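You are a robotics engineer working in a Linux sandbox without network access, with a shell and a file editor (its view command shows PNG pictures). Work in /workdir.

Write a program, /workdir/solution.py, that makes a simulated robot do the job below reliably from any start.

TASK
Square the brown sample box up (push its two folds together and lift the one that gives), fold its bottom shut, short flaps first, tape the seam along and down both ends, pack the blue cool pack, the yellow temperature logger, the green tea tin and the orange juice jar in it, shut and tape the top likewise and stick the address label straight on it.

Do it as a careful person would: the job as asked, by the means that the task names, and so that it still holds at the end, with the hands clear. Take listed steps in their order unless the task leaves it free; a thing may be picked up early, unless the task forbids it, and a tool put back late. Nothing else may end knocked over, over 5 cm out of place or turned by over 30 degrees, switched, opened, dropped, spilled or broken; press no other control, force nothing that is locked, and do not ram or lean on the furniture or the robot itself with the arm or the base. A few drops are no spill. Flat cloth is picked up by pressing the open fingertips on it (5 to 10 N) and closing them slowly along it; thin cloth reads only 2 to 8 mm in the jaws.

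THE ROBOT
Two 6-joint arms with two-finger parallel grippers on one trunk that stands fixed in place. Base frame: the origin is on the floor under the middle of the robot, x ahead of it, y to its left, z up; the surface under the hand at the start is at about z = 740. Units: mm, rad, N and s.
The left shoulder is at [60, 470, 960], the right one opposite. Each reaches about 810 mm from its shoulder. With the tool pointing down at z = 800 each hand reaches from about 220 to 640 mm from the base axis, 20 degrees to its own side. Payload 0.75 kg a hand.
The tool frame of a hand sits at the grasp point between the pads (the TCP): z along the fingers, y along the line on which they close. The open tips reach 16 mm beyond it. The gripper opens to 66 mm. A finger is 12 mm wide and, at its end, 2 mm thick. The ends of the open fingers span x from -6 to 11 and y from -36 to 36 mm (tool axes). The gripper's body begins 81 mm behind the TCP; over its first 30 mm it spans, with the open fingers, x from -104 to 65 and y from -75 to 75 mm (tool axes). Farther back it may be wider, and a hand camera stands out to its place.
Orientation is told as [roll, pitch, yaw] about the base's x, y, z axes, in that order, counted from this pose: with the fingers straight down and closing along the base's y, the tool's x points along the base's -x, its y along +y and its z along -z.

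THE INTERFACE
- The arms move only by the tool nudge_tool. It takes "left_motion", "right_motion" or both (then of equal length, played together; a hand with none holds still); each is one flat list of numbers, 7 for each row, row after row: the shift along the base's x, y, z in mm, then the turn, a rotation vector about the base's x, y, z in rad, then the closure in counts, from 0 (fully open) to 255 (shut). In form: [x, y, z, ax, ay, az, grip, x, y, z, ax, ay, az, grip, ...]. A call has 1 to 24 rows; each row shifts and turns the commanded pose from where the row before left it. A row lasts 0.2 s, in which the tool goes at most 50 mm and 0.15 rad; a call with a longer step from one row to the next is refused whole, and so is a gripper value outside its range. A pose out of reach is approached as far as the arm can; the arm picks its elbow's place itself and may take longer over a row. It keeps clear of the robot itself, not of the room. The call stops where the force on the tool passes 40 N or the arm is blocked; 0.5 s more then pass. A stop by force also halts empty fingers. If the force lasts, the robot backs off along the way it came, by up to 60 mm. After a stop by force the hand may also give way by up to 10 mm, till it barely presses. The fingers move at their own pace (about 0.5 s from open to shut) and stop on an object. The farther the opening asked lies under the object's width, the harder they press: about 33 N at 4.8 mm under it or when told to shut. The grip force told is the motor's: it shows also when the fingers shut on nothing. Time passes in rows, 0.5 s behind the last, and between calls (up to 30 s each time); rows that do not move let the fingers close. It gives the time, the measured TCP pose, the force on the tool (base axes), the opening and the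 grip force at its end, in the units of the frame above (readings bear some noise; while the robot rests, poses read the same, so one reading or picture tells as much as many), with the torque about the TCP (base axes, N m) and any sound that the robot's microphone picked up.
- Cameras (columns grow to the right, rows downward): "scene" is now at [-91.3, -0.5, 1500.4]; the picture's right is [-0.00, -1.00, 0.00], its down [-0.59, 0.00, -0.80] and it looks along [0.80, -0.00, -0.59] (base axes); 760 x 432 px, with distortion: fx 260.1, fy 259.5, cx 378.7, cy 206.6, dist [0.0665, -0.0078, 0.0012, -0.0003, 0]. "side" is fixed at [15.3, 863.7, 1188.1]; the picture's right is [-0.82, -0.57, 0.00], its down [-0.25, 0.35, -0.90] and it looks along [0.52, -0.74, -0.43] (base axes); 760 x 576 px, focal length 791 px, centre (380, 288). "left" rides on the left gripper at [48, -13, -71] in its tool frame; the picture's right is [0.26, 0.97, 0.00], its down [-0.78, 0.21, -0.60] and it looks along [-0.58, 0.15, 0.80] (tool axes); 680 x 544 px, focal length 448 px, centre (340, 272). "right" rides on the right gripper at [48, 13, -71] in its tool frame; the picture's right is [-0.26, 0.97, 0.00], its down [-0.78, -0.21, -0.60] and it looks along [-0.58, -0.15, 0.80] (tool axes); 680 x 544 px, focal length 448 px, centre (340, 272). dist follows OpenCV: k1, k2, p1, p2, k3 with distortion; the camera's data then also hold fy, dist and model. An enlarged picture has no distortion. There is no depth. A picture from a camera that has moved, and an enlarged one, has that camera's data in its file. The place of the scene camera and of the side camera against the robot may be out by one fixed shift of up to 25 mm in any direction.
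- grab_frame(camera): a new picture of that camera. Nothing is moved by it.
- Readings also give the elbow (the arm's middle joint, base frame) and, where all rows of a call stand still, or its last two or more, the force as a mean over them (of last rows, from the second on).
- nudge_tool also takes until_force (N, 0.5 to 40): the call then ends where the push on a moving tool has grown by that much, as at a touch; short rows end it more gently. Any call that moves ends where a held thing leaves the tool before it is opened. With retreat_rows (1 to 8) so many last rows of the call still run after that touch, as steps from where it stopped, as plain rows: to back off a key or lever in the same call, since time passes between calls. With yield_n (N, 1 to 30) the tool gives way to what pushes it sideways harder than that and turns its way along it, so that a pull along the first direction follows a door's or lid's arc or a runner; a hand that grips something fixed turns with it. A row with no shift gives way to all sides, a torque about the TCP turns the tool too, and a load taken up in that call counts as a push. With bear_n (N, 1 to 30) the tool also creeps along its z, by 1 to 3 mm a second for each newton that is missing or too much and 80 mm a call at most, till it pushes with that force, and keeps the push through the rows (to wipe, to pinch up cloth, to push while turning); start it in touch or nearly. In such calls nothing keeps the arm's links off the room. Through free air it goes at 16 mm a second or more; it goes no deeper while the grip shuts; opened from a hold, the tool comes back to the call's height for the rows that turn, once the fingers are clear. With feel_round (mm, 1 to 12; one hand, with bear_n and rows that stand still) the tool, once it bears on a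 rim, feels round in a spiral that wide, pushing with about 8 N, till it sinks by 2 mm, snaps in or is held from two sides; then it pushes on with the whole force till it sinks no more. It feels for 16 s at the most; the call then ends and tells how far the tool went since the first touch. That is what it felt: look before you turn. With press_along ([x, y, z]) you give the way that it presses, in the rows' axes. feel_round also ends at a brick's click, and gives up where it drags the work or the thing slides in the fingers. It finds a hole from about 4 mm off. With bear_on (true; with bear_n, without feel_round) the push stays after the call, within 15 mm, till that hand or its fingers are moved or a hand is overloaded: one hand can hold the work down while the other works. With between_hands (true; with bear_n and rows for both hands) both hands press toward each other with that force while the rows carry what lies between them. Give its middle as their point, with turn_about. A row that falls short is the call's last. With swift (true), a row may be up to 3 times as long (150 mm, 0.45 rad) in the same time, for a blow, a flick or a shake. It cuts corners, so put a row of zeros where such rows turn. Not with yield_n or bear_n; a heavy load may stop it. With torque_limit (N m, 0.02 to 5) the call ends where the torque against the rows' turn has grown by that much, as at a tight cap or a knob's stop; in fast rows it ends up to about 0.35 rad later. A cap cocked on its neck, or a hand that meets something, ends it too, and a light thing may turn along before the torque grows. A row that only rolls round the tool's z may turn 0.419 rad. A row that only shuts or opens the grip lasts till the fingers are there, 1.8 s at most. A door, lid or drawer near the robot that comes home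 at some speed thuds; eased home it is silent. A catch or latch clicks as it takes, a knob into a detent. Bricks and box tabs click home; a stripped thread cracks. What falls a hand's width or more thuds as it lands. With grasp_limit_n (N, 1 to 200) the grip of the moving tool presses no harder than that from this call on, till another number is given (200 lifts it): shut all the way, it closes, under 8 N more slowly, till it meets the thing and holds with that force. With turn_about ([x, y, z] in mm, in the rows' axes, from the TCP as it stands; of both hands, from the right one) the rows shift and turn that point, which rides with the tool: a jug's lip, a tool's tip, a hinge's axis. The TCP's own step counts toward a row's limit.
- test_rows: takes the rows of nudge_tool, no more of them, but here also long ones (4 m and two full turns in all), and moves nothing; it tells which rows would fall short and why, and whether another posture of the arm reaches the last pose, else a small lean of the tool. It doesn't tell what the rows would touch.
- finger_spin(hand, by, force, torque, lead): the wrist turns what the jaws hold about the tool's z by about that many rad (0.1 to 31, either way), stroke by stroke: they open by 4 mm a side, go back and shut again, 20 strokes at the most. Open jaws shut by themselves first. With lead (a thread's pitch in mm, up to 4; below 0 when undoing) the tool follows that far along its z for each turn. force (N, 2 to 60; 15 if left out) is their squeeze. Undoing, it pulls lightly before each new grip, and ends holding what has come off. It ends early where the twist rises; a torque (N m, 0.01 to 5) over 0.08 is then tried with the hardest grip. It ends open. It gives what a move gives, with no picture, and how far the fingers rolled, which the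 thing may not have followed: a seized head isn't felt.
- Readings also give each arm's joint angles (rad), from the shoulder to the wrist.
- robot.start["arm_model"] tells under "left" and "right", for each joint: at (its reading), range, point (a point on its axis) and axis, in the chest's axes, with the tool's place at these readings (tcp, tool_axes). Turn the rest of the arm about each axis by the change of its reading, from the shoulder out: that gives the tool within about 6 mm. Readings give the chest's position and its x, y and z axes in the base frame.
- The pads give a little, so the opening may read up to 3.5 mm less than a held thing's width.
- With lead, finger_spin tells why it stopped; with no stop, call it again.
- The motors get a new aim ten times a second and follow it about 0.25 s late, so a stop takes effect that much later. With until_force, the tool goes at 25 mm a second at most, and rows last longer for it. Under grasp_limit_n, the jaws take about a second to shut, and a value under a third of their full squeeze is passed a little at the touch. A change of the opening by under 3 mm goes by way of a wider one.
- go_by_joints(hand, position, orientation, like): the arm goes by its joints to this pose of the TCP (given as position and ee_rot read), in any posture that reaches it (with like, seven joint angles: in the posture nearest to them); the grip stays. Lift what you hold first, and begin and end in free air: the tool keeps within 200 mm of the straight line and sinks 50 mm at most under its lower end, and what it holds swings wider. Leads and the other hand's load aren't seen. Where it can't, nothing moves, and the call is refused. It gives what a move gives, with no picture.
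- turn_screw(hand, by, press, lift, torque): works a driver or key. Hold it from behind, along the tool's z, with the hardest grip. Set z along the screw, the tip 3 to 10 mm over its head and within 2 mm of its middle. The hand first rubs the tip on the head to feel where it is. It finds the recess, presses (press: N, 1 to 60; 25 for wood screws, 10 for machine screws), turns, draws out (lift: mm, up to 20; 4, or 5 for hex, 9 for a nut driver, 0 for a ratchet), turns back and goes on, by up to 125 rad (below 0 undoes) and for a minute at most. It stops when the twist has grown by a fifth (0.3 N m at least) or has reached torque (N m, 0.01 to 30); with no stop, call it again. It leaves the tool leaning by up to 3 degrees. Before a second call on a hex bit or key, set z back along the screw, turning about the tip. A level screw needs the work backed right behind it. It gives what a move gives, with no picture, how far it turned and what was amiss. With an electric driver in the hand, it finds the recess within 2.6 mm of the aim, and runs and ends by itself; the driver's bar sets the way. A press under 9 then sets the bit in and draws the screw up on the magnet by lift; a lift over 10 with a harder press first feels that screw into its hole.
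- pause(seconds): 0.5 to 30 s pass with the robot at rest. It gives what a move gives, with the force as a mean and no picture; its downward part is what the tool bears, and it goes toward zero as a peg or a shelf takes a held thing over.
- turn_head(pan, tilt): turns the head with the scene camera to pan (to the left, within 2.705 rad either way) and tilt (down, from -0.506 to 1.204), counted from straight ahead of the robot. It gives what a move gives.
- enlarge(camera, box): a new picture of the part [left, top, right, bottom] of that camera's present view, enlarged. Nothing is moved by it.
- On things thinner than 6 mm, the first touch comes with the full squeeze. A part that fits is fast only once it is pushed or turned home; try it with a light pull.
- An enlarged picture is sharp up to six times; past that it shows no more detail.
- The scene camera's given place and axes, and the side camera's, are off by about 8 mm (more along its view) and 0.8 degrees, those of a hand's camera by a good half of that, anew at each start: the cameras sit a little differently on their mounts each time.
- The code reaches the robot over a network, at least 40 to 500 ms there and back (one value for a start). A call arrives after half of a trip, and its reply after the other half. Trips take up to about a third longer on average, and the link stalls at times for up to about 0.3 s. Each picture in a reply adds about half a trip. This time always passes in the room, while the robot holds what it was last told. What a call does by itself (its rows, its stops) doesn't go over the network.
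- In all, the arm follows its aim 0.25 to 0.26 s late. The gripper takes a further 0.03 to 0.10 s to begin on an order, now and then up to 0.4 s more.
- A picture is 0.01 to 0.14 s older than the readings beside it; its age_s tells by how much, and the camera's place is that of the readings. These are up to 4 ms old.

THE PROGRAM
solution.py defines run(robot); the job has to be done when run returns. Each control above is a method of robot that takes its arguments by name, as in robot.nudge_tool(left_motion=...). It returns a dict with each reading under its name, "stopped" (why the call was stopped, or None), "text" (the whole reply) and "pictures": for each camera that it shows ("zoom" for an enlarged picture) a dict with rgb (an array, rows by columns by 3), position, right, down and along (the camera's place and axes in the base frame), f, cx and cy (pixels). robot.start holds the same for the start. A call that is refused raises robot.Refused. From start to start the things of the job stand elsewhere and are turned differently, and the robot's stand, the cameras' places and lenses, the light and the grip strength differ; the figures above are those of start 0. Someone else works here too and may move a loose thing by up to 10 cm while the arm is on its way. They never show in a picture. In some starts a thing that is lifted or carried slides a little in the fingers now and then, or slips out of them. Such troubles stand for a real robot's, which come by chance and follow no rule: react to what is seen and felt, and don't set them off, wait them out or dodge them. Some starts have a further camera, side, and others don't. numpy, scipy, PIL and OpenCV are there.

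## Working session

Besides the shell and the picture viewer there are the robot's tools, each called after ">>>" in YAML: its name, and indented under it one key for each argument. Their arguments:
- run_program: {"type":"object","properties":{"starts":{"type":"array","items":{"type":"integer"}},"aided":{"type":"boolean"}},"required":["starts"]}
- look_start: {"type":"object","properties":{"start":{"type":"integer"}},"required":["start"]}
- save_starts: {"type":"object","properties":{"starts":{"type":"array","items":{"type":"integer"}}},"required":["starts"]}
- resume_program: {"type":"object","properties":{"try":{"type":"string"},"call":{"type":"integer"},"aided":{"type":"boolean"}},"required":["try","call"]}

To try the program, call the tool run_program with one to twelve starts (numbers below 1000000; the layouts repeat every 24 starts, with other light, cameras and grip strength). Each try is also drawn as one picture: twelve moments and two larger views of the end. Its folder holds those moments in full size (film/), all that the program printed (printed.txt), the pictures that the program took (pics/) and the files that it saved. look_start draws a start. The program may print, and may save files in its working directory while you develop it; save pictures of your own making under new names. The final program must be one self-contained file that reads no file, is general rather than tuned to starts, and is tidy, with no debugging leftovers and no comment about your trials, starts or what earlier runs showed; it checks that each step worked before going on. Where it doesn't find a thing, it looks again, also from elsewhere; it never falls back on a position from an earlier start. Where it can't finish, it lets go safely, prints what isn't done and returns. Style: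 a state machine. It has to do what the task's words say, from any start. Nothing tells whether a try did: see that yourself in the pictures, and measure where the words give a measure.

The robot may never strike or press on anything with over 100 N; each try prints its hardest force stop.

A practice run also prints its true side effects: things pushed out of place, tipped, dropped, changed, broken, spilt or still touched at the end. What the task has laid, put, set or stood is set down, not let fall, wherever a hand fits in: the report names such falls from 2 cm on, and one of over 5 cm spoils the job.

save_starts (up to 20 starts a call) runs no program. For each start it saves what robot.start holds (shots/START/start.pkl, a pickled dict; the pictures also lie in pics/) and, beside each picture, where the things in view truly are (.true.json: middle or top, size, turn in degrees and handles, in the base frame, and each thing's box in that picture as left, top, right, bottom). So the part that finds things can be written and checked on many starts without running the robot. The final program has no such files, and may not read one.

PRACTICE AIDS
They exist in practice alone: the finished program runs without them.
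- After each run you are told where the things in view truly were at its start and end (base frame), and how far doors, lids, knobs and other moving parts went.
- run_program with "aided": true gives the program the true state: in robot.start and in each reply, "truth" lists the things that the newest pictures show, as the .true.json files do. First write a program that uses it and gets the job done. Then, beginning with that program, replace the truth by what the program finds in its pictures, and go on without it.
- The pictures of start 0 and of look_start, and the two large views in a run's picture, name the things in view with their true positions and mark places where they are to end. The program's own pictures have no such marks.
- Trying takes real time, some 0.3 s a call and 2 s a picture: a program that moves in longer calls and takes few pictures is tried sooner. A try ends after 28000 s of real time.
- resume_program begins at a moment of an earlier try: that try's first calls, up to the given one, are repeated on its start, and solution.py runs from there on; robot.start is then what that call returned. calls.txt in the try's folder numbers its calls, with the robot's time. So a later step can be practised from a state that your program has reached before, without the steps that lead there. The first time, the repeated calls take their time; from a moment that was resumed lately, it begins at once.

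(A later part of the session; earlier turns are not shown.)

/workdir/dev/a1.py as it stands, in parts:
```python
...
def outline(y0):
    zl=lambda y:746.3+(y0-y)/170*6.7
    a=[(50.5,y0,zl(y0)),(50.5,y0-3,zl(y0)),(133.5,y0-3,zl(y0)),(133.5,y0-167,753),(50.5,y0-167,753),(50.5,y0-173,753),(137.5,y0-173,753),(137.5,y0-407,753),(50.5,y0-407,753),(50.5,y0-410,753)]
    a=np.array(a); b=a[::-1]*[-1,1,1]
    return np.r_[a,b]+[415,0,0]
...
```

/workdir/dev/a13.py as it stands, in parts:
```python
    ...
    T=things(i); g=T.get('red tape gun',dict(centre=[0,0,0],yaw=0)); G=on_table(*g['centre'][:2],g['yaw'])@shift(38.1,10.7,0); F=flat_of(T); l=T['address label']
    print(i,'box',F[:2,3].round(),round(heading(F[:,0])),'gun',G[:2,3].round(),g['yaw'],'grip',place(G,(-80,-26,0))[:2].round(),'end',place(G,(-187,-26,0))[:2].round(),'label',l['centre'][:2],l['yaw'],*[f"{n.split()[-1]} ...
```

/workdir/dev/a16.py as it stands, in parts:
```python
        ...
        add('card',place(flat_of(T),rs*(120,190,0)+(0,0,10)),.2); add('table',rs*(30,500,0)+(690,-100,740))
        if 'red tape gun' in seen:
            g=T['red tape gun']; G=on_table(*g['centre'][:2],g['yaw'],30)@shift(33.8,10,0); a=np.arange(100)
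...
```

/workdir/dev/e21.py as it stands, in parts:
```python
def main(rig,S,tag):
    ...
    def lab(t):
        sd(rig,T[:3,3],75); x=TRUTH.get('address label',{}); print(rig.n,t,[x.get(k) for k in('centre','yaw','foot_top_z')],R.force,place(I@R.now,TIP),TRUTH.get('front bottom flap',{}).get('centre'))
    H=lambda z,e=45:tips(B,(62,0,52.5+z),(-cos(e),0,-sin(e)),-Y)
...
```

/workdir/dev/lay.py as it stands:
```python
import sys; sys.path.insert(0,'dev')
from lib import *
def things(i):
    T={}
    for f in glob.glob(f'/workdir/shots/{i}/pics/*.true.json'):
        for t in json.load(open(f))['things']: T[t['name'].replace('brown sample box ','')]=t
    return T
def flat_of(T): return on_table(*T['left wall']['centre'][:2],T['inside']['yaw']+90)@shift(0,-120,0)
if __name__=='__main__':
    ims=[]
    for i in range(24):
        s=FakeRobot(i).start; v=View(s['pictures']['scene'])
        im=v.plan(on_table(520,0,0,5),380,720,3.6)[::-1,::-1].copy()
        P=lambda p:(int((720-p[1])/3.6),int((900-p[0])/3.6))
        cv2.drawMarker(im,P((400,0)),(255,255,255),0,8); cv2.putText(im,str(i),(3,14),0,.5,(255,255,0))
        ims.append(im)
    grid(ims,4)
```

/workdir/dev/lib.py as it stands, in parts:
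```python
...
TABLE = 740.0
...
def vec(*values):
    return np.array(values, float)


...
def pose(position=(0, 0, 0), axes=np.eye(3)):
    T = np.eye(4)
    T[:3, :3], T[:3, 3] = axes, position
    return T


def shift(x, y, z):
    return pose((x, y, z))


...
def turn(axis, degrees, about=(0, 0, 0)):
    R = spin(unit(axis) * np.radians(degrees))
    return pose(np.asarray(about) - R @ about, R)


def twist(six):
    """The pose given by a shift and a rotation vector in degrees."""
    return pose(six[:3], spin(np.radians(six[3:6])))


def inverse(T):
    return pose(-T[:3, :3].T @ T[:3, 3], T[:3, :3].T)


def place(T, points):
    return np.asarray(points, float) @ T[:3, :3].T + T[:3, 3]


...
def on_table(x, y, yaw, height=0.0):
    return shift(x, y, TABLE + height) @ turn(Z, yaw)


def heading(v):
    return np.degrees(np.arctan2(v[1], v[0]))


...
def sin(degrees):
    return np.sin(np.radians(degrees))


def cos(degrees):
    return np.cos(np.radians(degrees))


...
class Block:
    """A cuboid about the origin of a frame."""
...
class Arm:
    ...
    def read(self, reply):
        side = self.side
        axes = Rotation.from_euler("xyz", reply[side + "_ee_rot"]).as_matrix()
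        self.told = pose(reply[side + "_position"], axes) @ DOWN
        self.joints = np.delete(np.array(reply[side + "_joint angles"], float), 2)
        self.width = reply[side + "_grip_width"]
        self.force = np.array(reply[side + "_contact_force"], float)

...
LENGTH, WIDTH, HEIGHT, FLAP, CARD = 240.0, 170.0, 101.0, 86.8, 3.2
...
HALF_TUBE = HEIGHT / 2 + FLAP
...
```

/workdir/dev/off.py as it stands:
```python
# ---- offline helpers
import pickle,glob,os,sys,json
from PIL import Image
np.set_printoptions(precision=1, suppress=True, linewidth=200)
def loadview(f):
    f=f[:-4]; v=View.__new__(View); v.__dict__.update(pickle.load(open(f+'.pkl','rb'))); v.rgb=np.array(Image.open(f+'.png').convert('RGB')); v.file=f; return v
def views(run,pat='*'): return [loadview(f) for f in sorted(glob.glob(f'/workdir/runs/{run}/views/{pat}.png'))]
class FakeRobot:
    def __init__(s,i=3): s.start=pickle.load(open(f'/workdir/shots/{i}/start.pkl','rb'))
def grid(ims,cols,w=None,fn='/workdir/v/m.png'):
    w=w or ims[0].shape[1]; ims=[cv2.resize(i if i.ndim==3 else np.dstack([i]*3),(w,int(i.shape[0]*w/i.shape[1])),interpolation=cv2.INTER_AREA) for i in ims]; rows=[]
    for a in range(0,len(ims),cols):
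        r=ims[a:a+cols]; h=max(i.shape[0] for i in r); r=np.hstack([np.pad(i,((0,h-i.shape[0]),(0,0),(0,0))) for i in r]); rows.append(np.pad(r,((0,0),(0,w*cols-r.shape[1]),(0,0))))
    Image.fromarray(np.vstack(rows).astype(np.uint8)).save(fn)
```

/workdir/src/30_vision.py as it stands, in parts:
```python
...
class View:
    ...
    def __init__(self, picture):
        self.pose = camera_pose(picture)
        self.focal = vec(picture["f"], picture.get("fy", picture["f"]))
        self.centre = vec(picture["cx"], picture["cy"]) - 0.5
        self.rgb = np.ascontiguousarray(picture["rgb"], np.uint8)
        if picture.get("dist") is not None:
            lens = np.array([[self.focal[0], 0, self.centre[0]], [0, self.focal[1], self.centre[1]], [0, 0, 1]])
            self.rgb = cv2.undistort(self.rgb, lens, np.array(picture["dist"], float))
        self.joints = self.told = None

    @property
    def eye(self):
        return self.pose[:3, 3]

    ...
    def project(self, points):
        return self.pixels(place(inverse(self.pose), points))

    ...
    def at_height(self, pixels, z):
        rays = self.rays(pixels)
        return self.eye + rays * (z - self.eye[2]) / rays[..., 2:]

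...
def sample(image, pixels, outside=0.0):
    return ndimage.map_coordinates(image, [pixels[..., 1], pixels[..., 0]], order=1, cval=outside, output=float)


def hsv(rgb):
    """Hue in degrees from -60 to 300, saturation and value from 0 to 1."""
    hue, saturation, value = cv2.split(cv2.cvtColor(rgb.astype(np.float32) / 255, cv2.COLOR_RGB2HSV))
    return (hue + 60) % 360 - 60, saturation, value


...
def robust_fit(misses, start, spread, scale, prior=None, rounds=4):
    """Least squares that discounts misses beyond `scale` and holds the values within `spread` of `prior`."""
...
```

View /workdir/v/m.png

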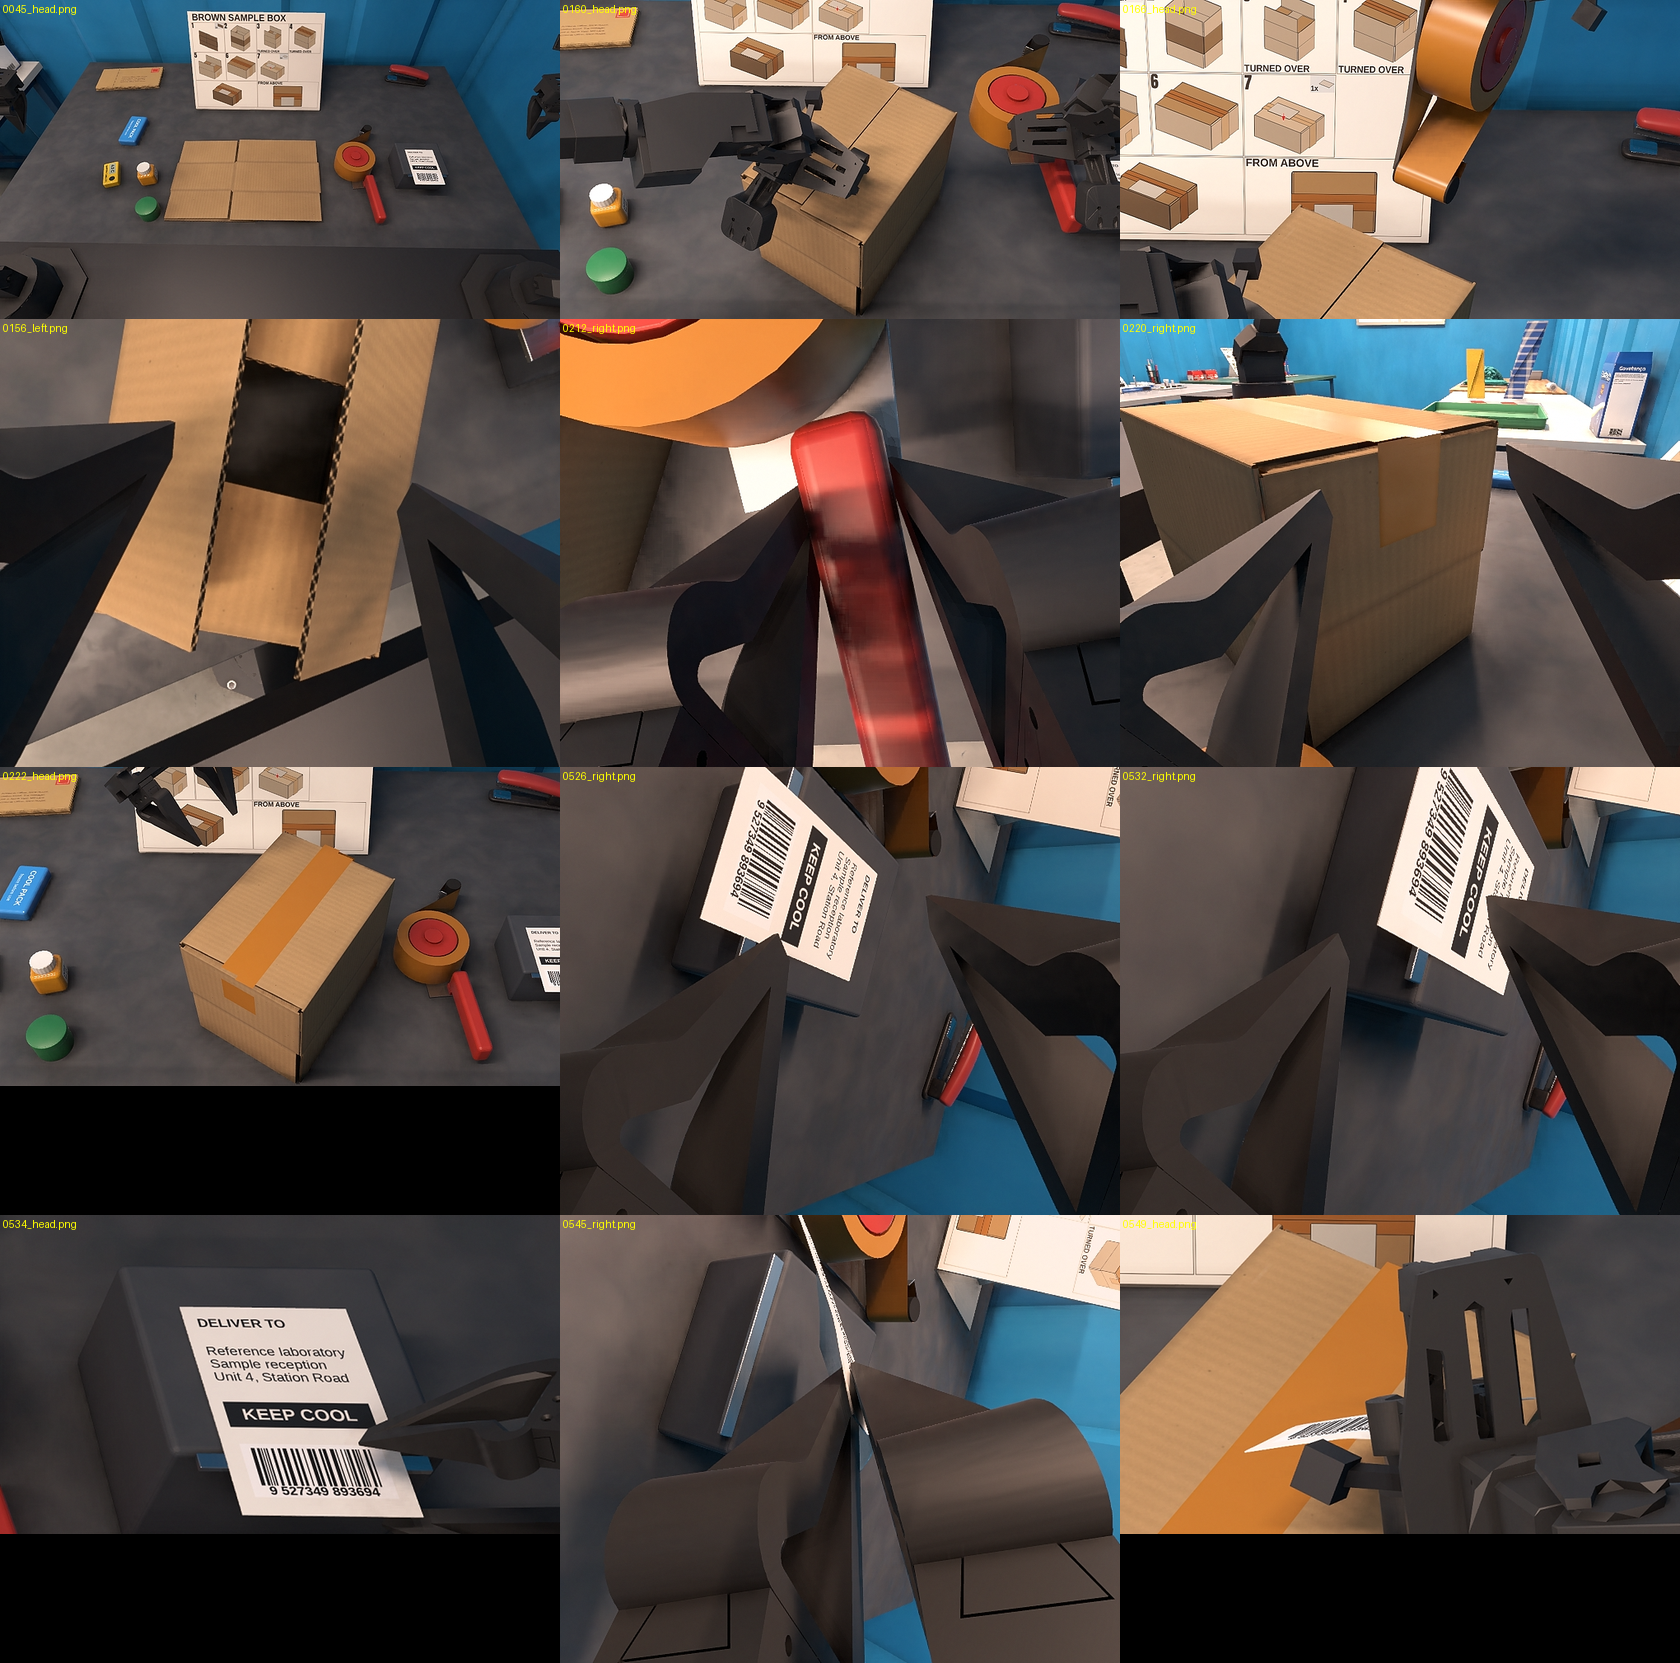

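```bash
cd /workdir && cat > src/50_things.py <<'E'
# ---------------------------------------------------------------- finding things

COLOURS = {"card": (14, 46, 0.3, 0.1), "orange": (14, 43, 0.52, 0.12), "red": (-25, 12, 0.42, 0.1),     # hue from, to,
           "yellow": (39, 72, 0.33, 0.2), "green": (90, 172, 0.24, 0.08), "blue": (185, 228, 0.38, 0.25)}  # least saturation, value
ON_TABLE, IN_HAND = (60, 60, 0, 0, 0, 25), (12, 2, 8, 4, 15, 8)     # how far a thing may lie off its guess
END, SIDE, TOP, FLOOR = 123.7, 88.7, 52.5, -45.3                    # the squared box's faces, from its middle
LONG_HINGE, SHORT_HINGE = (87.0, 50.5), (122.0, 46.7)               # how far out and how far up


def colour_mask(view, colour):
    """One where the picture has this colour, zero where it has not, a half where something is in the way."""
    if colour not in view.masks:
        hue, saturation, value = hsv(cv2.GaussianBlur(view.rgb, (0, 0), 0.7))
        if colour == "white":
            pale = saturation < 0.3
            view.masks[colour] = pale & (value > np.mean(np.percentile(value * pale, (55, 99.9))))
        else:
            first, last, least_saturation, least_value = COLOURS[colour]
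            view.masks[colour] = (hue > first) & (hue < last) & (saturation > least_saturation) & (value > least_value)
    return np.where(view.hidden | view.shaded, np.float32(0.5), view.masks[colour])


def paint(image, pixels, value):
    """Fills the convex hull of these pixels; gives the numbers of its corners."""
    order = cv2.convexHull(np.float32(pixels), returnPoints=False)[:, 0]
    cv2.fillConvexPoly(image, np.int32(np.clip(pixels[order], -9000, 9000).round()), value)
    return order


def brick(xs, ys, zs, rounded=0.0):
    corners = np.array(list(itertools.product(xs, ys, zs)), float)
    inward = np.sign(corners.mean(0) - corners) * rounded * 0.6
    return np.vstack([corners + inward * (1 - axis) for axis in (X, Y, Z)]) if rounded else corners


def drum(radius, zs, x=0.0, y=0.0):
    return np.array([(x + radius * cos(a), y + radius * sin(a), z) for z in zs for a in range(0, 360, 15)])


class Outline:
    """Points on the visible outline of a thing's parts, and where their colours end in a picture."""

    def __init__(self, view, colours, parts, reach):
        points = np.vstack(parts)
        pixels = view.project(points)
        self.view, self.scale = view, view.focal[0] / max(place(inverse(view.pose), points)[:, 2].mean(), 60)
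        spacing = max(2.5, np.ptp(np.clip(pixels, 0, 700), axis=0).sum() / 110)
        drawn, starts, rows = np.zeros(view.rgb.shape[:2], np.uint8), np.cumsum([0, *map(len, parts)]), []
        for i in sorted(range(len(parts)), key=lambda i: -np.linalg.norm(parts[i].mean(0) - view.eye)):
            label = 1 + colours.index(colours[i])
            order = starts[i] + paint(drawn, pixels[starts[i]:starts[i + 1]], label)
            order = np.r_[order, order[0]]
            round_it = np.r_[0, np.cumsum(np.linalg.norm(np.diff(pixels[order], axis=0), axis=1))]
            share, side = np.modf(np.interp(np.arange(0.5, min(round_it[-1], 9000), spacing), round_it, range(len(order))))
            rows.append(np.column_stack([order[side.astype(int)], order[side.astype(int) + 1], share, 0 * share + label]))
        first, second, share, label = np.vstack(rows).T
        self.first, self.second, self.share = first.astype(int), second.astype(int), share[:, None]
        tangent = pixels[self.second] - pixels[self.first]
        self.normal = tangent[:, ::-1] * (1, -1) / (np.linalg.norm(tangent, axis=1, keepdims=True) + 1e-9)
        spots = self.spots(points)

        def beside(image, offset, outside):
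            return ndimage.map_coordinates(image, (spots + offset * self.normal).T[::-1], order=0, cval=outside)

        covered = np.uint8(view.hidden | view.shaded)
        visible = ((beside(drawn, -1.5, 0) == label) & (beside(drawn, 2, 0) != label) & (beside(drawn, 4, 0) != label)
                   & (beside(covered, -2, 1) + beside(covered, 2, 1) == 0))
        self.found, self.good, self.count = spots.copy(), np.zeros(len(spots), bool), 0
        for colour in set(colours) - {None}:
            chosen = visible & (label == 1 + colours.index(colour))
            self.search(colour_mask(view, colour), chosen, max(reach * self.scale, 2.5))
            self.count += chosen.sum()
        self.seen = self.count * spacing / self.scale

    def spots(self, points):
        pixels = self.view.project(points)
        return pixels[self.first] * (1 - self.share) + pixels[self.second] * self.share

    def search(self, mask, chosen, reach):
        offsets, width = np.linspace(-1.4, 1.4, 57) * reach, 8
        sums = np.cumsum(sample(mask, self.found[chosen, None] + self.normal[chosen, None] * offsets[:, None], 0.5), axis=1)
        fall = (2 * sums[:, width:-width] - sums[:, :-2 * width] - sums[:, 2 * width:]) / width
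        offsets = offsets[width:-width] + reach / 40
        best = (fall - 0.25 * np.abs(offsets) / reach).argmax(1)
        self.found[chosen] += self.normal[chosen] * offsets[best, None]
        self.good[chosen] = fall[np.arange(len(best)), best] > 0.52

    def misses(self, points):
        return ((self.spots(points) - self.found) * self.normal).sum(1)[self.good] / self.scale


class Thing:
    """Convex coloured parts in a frame that rests on the table. The first part is the one that catches the eye."""

    def __init__(self, name, period, *parts):
        self.name, self.period = name, period
        self.colours, self.solids = map(list, zip(*parts))
        self.frame = None
        self.shape = self.play = np.zeros(0)

    def parts(self, shape):
        return self.solids

    def points(self):
        return place(self.frame, np.vstack(self.parts(self.shape)))

    def blocks(self):
        return [Block(self.frame @ pose((part.min(0) + part.max(0)) / 2), np.ptp(part, axis=0) / 2) for part in self.parts(self.shape)]

    def fit(self, views, guess, freedom=ON_TABLE, reaches=(16, 10, 5, 2.5)):
        """Gives the share of the outline that agrees with the pictures, the frame and the shape that fit best."""
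        spread = np.r_[freedom, self.play]
        free = np.eye(len(spread))[:, spread > 0]
        values = np.zeros(free.shape[1])

        def state(v):
            return guess @ twist((free @ v)[:6]), self.shape + (free @ v)[6:]

        def misses(v):
            frame, shape = state(v)
            points = place(frame, np.vstack(self.parts(shape)))
            return np.concatenate([outline.misses(points) for outline in outlines])

        for reach in reaches:
            frame, shape = state(values)
            outlines = [Outline(view, self.colours, [place(frame, part) for part in self.parts(shape)], reach) for view in views]
            values = robust_fit(misses, values, spread[spread > 0], max(reach / 4, 0.8), rounds=2)
        seen = sum(outline.seen for outline in outlines) / np.ptp(np.vstack(self.parts(self.shape)), axis=0).max()
        agreed = (np.abs(misses(values)) < max(2.5, reaches[-1] / 3)).sum() / max(sum(outline.count for outline in outlines), 1)
        return (agreed * min(1.0, seen), *state(values))

    def spot(self, view):
        """Tries the thing on every patch of its colour; gives the best fit."""
        middle = self.parts(self.shape)[0].mean(0)
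        area = np.prod(np.ptp(self.parts(self.shape)[0], axis=0)[:2])
        mask = cv2.morphologyEx(np.uint8(colour_mask(view, self.colours[0])), cv2.MORPH_CLOSE, np.ones((3, 3)))
        _, _, stats, centres = cv2.connectedComponentsWithStats(mask)
        fits = []
        for pixels, at in zip(stats[1:, 4], view.at_height(centres[1:], TABLE + middle[2])):
            size = pixels * (np.linalg.norm(at - view.eye) / view.focal[0]) ** 2 / area
            if 0.15 < size < 6 and 120 < at[0] < 850 and abs(at[1]) < 780:
                fits += [self.fit([view], on_table(*at[:2], yaw) @ shift(*-middle[:2], 0), reaches=np.sqrt(area) * vec(0.45, 0.2))
                         for yaw in range(0, self.period, 30)]
        fits = sorted(fits, key=lambda fit: -fit[0])[:4]
        return max([self.fit([view], fit[1]) for fit in fits], key=lambda fit: fit[0], default=(0.0, None, None))


class Box(Thing):
    """The box. Its shape: the angle of its corners, then how far its upper flaps (+x, -x, +y, -y) are folded in."""

    def __init__(self):
        super().__init__("box", 180, *[("card", None)] * 5)
        self.stage = "lying"
        self.shape, self.play = vec(2.5, 0, 0, 0, 0), np.zeros(5)

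    def middle(self, shape):
        """The box's own axes in its frame: x across, y along it, z toward the end that is worked on."""
        if self.stage == "lying":
            return shift(0, -WIDTH / 2 * cos(shape[0]), 2 + SIDE * sin(shape[0]) - 2 * sin(shape[0]) ** 2) @ turn(Y, -90)
        return shift(0, 0, HALF_TUBE if self.stage == "bottom" else TOP)

    @property
    def centre(self):
        return self.frame @ self.middle(self.shape)

    @property
    def top(self):
        """Axes on the shut upper end: x along the seam, the way the tape is laid."""
        return self.centre @ shift(0, 0, TOP) @ turn(Z, 90)

    def parts(self, shape):
        parts = [brick((-SIDE, SIDE), (-END, END), (-TOP if self.stage == "top" else -HALF_TUBE, SHORT_HINGE[1] + 2))]
        for outward, (out, up), half, angle in zip((X, -X, Y, -Y), (LONG_HINGE,) * 2 + (SHORT_HINGE,) * 2, (117, 117, 82, 82), shape[1:]):
            way, face = cos(angle) * Z - sin(angle) * outward, sin(angle) * Z + cos(angle) * outward
            parts.append(np.array([out * outward + up * Z + length * way + CARD / 2 * face + end * np.cross(Z, outward)
                                   for length in (-2, FLAP) for end in (-half, half)]))
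        skew = self.middle(shape) @ pose(axes=[[sin(shape[0]), 0, 0], [-cos(shape[0]) * WIDTH / 2 / SIDE, 1 - 0.03 * cos(shape[0]) ** 2, 0], Z])
        return [place(skew, part) for part in parts]

    def blocks(self):
        points = np.vstack(self.parts(self.shape))
        return [Block(self.frame @ pose((points.min(0) + points.max(0)) / 2), np.ptp(points, axis=0) / 2)]


def tape_gun():
    """The gun as it lies on its side; its frame is under the place where it is gripped, x toward its nose."""
    return Thing("tape gun", 360, ("red", drum(38, (54, 56), *ROLL[:2])), ("red", drum(38, (4, 6), *ROLL[:2])),
                 ("orange", drum(55, (6, 54), *ROLL[:2])), ("red", brick((-105, 16), (-11, 11), (12, 48), 6)),
                 (None, drum(13, (4, 56), *ROLLER[:2])))


def address_label():
    return Thing("address label", 180, ("white", brick((-57, 57), (-38, 38), (LABEL_HEIGHT,) * 2)))


def goods():
    return [Thing("cool pack", 180, ("blue", brick((-55, 55), (-27, 27), (0, 24), 5))),
            Thing("temperature logger", 180, ("yellow", brick((-37.5, 37.5), (-20, 20), (0, 20), 4))),
            Thing("tea tin", 30, ("green", drum(27, (0, 40)))),
            Thing("juice jar", 90, ("orange", brick((-22, 22), (-22, 22), (0, 46), 6)), ("white", drum(17, (48, 61))))]


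ROLL, ROLLER, LABEL_HEIGHT = vec(82, 26.3, 30), vec(190, -36.3, 30), 75.0
E
python3 - <<'E'
import re
p='/workdir/src/30_vision.py'; s=open(p).read()
s=s.replace("""        self.joints = self.told = None
""","""        self.joints = self.told = None
        self.masks = {}
        self.hidden = self.shaded = np.zeros(self.rgb.shape[:2], bool)      # by the robot, by other things
""")
open(p,'w').write(s)
p='/workdir/dev/off.py'; s=open(p).read()
s=s.replace("v.file=f; return v","v.file=f; v.masks={}; v.shaded=np.zeros(v.rgb.shape[:2],bool); v.hidden=np.unpackbits(v.hid).reshape(-1)[:v.shaded.size].reshape(v.shaded.shape)>0 if hasattr(v,'hid') else v.shaded; return v")
s+='''def overlay(v,t,frame=None,shape=None,crop=True,reach=2.5):
    frame=t.frame if frame is None else frame; parts=[place(frame,p) for p in t.parts(t.shape if shape is None else shape)]; o=Outline(v,t.colours,parts,reach); P=np.vstack(parts); px=v.project(P)
    lo=np.clip(px.min(0)-25,0,np.array(v.rgb.shape[1::-1])-40).astype(int) if crop else np.zeros(2,int); hi=np.clip(px.max(0)+25,lo+40,v.rgb.shape[1::-1]).astype(int) if crop else np.array(v.rgb.shape[1::-1])
    k=520/(hi-lo).max(); im=v.rgb.copy(); m=v.hidden|v.shaded; im[m]=im[m]*.6+(0,0,70); im=cv2.resize(im[lo[1]:hi[1],lo[0]:hi[0]],None,fx=k,fy=k,interpolation=cv2.INTER_CUBIC); Q=lambda p:np.int32(np.clip((p-lo+.5)*k,-5000,5000))
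    for p in parts: cv2.polylines(im,[cv2.convexHull(Q(v.project(p)))],True,(0,255,255),1)
    for p in o.found[o.good]: cv2.circle(im,tuple(Q(p).tolist()),2,(255,0,255),-1)
    return np.pad(im,((0,0),(0,max(0,520-im.shape[1])),(0,0)))
'''
open(p,'w').write(s)
E
./b; cat > dev/a17.py <<'E'
from lay import *
import time
v=loadview('runs/009_start3/views/0045_head.png'); ims=[]
for t in goods()+[tape_gun(),address_label(),Box()]:
    t0=time.time(); q,t.frame,s=t.spot(v); print(t.name,round(q,2),t.frame[:2,3],round(heading(t.frame[:,0]),1),round(time.time()-t0,2)); ims.append(overlay(v,t))
v=loadview('runs/029_start3/views/0222_head.png'); b=Box(); b.stage='bottom'; b.shape=vec(90,90,90,90,90); b.play=vec(4,0,0,0,0)
for t in goods()[2:]+[tape_gun(),b]:
    t0=time.time(); q,t.frame,t.shape=t.spot(v); print(t.name,round(q,2),t.frame[:2,3],round(heading(t.frame[:,0]),1),t.shape,round(time.time()-t0,2)); ims.append(overlay(v,t))
g=tape_gun(); g.frame=g.spot(v)[1]
for f in ('022_start3/views/0141_head','031_start3/views/0545_right'): ims.append(overlay(loadview('runs/'+f+'.png'),g))
grid(ims,4,440)
E
python3 dev/a17.py
```

```text
cool pack 0.7 [582.5 459.2] -3.3 0.09
temperature logger 0.98 [412.8 470.2] 18.8 0.09
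tea tin 0.82 [297.5 331. ] 0.7 0.03
juice jar 0.65 [402.1 361. ] 18.4 0.21
tape gun 0.77 [ 376.5 -250.1] 5.0 0.3
address label 0.99 [ 407.9 -387.1] -0.1 0.06
box 0.59 [411.5 178.3] -0.9 0.47
tea tin 0.95 [296.9 331.4] -2.1 [] 0.03
juice jar 0.62 [402.1 361. ] 22.4 [] 0.22
tape gun 0.79 [ 382.7 -250.1] 6.1 [] 0.3
box 0.82 [880.4 571.5] 6.1 [90.3 90.  90.  90.  90. ] 0.66Traceback (most recent call last):
  File "/workdir/dev/a17.py", line 10, in <module>
    for f in ('022_start3/views/0141_head','031_start3/views/0545_right'): ims.append(overlay(loadview('runs/'+f+'.png'),g))
                                                                                              ~~~~~~~~^^^^^^^^^^^^^^^^^^
  File "/workdir/dev/lib.py", line 983, in loadview
    f=f[:-4]; v=View.__new__(View); v.__dict__.update(pickle.load(open(f+'.pkl','rb'))); v.rgb=np.array(Image.open(f+'.png').convert('RGB')); v.file=f; v.masks={}; v.shaded=np.zeros(v.rgb.shape[:2],bool); v.hidden=np.unpackbits(v.hid).reshape(-1)[:v.shaded.size].reshape(v.shaded.shape)>0 if hasattr(v,'hid') else v.shaded; return v
                                                                  ~~~~^^^^^^^^^^^^^^^
FileNotFoundError: [Errno 2] No such file or directory: 'runs/022_start3/views/0141_head.pkl'
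```

View /workdir/v/m.png

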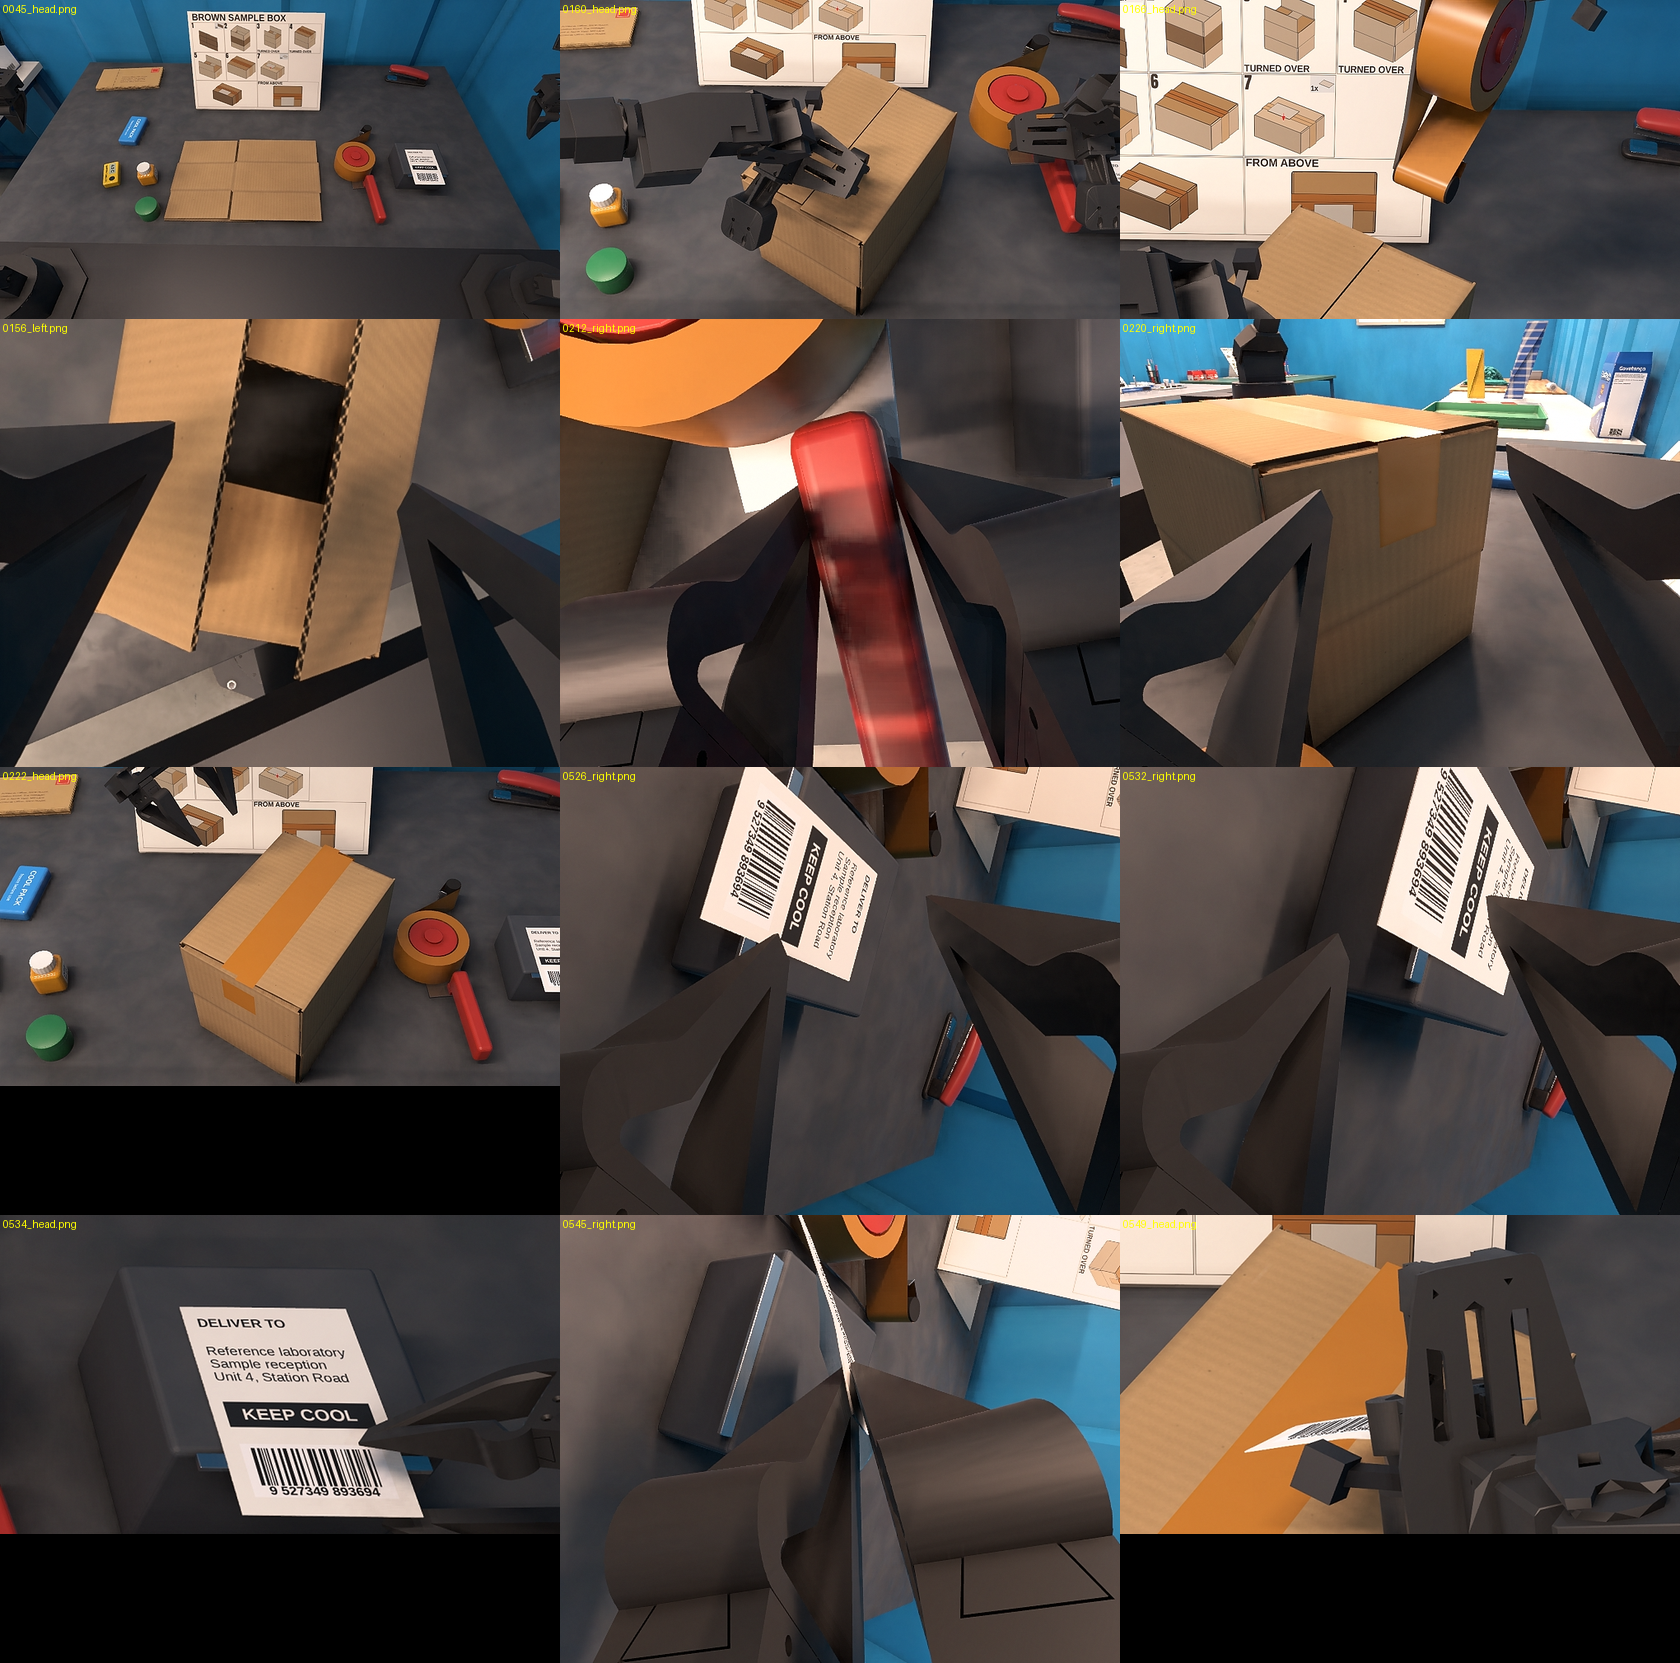

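```bash
cd /workdir && python3 - <<'E'
p='/workdir/src/50_things.py'; s=open(p).read()
s=s.replace("""        covered = np.uint8(view.hidden | view.shaded)
        visible = ((beside(drawn, -1.5, 0) == label) & (beside(drawn, 2, 0) != label) & (beside(drawn, 4, 0) != label)
                   & (beside(covered, -2, 1) + beside(covered, 2, 1) == 0))
        self.found, self.good, self.count = spots.copy(), np.zeros(len(spots), bool), 0
        for colour in set(colours) - {None}:
            chosen = visible & (label == 1 + colours.index(colour))
            self.search(colour_mask(view, colour), chosen, max(reach * self.scale, 2.5))
            self.count += chosen.sum()
        self.seen = self.count * spacing / self.scale
""","""        covered = np.uint8(view.hidden | view.shaded)
        rim = (beside(drawn, -1.5, 0) == label) & (beside(drawn, 2, 0) != label) & (beside(drawn, 4, 0) != label)
        clear = beside(covered, -2, 1) + beside(covered, 2, 1) == 0
        self.found, self.good = spots.copy(), np.zeros(len(spots), bool)
        for colour in set(colours):
            self.search(colour_mask(view, colour), rim & clear & (label == 1 + colours.index(colour)), max(reach * self.scale, 2.5))
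        self.count = max((rim & clear).sum(), 0.35 * rim.sum())
""")
s=s.replace("""        seen = sum(outline.seen for outline in outlines) / np.ptp(np.vstack(self.parts(self.shape)), axis=0).max()
        agreed = (np.abs(misses(values)) < max(2.5, reaches[-1] / 3)).sum() / max(sum(outline.count for outline in outlines), 1)
        return (agreed * min(1.0, seen), *state(values))
""","""        agreed = (np.abs(misses(values)) < max(2.5, reaches[-1] / 3)).sum()
        return (agreed / max(sum(outline.count for outline in outlines), 1), *state(values))
""")
s=s.replace(""", ("red", brick((-105, 16), (-11, 11), (12, 48), 6)),
                 (None, drum(13, (4, 56), *ROLLER[:2])))""",""", ("red", brick((-105, 16), (-11, 11), (12, 48), 6)))""")
s=s.replace("(16, 10, 5, 2.5)","(16, 10, 6, 4)")
open(p,'w').write(s)
E
./b; ls runs/02[34]*/views/*right.png | head -20; sed -i "s#'022_start3/views/0141_head',##; s#0545_right')#0545_right',)#" dev/a17.py; sed -i "s#^grid#for v in views('023_start3','*right')[:2]: ims.append(overlay(v,g,g.fit([v],g.frame)[1],crop=False))\ngrid#" dev/a17.py;  python3 dev/a17.py
```

```text
runs/023_start3/views/0142_right.png
runs/023_start3/views/0150_right.png
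runs/023_start3/views/0152_right.png
runs/023_start3/views/0154_right.png
runs/024_start3/views/0152_right.png
runs/024_start3/views/0167_right.png
runs/024_start3/views/0182_right.png
runs/024_start3/views/0197_right.png
cool pack 0.7 [582.5 459.3] -3.2 0.09
temperature logger 0.98 [412.7 470.2] 18.9 0.08
tea tin 0.87 [297.5 331.3] -11.6 0.03
juice jar 0.67 [402.2 361.9] 22.5 0.25
tape gun 0.78 [ 376.6 -250.1] 5.0 0.31
address label 0.99 [ 407.9 -387.1] -0.1 0.08
box 0.61 [411.4 178.3] -0.9 0.52
tea tin 0.99 [297.1 331.7] -5.9 [] 0.03
juice jar 0.64 [402.1 361.1] 22.4 [] 0.22
tape gun 0.81 [ 382.8 -250.1] 6.1 [] 0.3
box 0.94 [880.4 571.5] 6.1 [90.3 90.  90.  90.  90. ] 0.71
```

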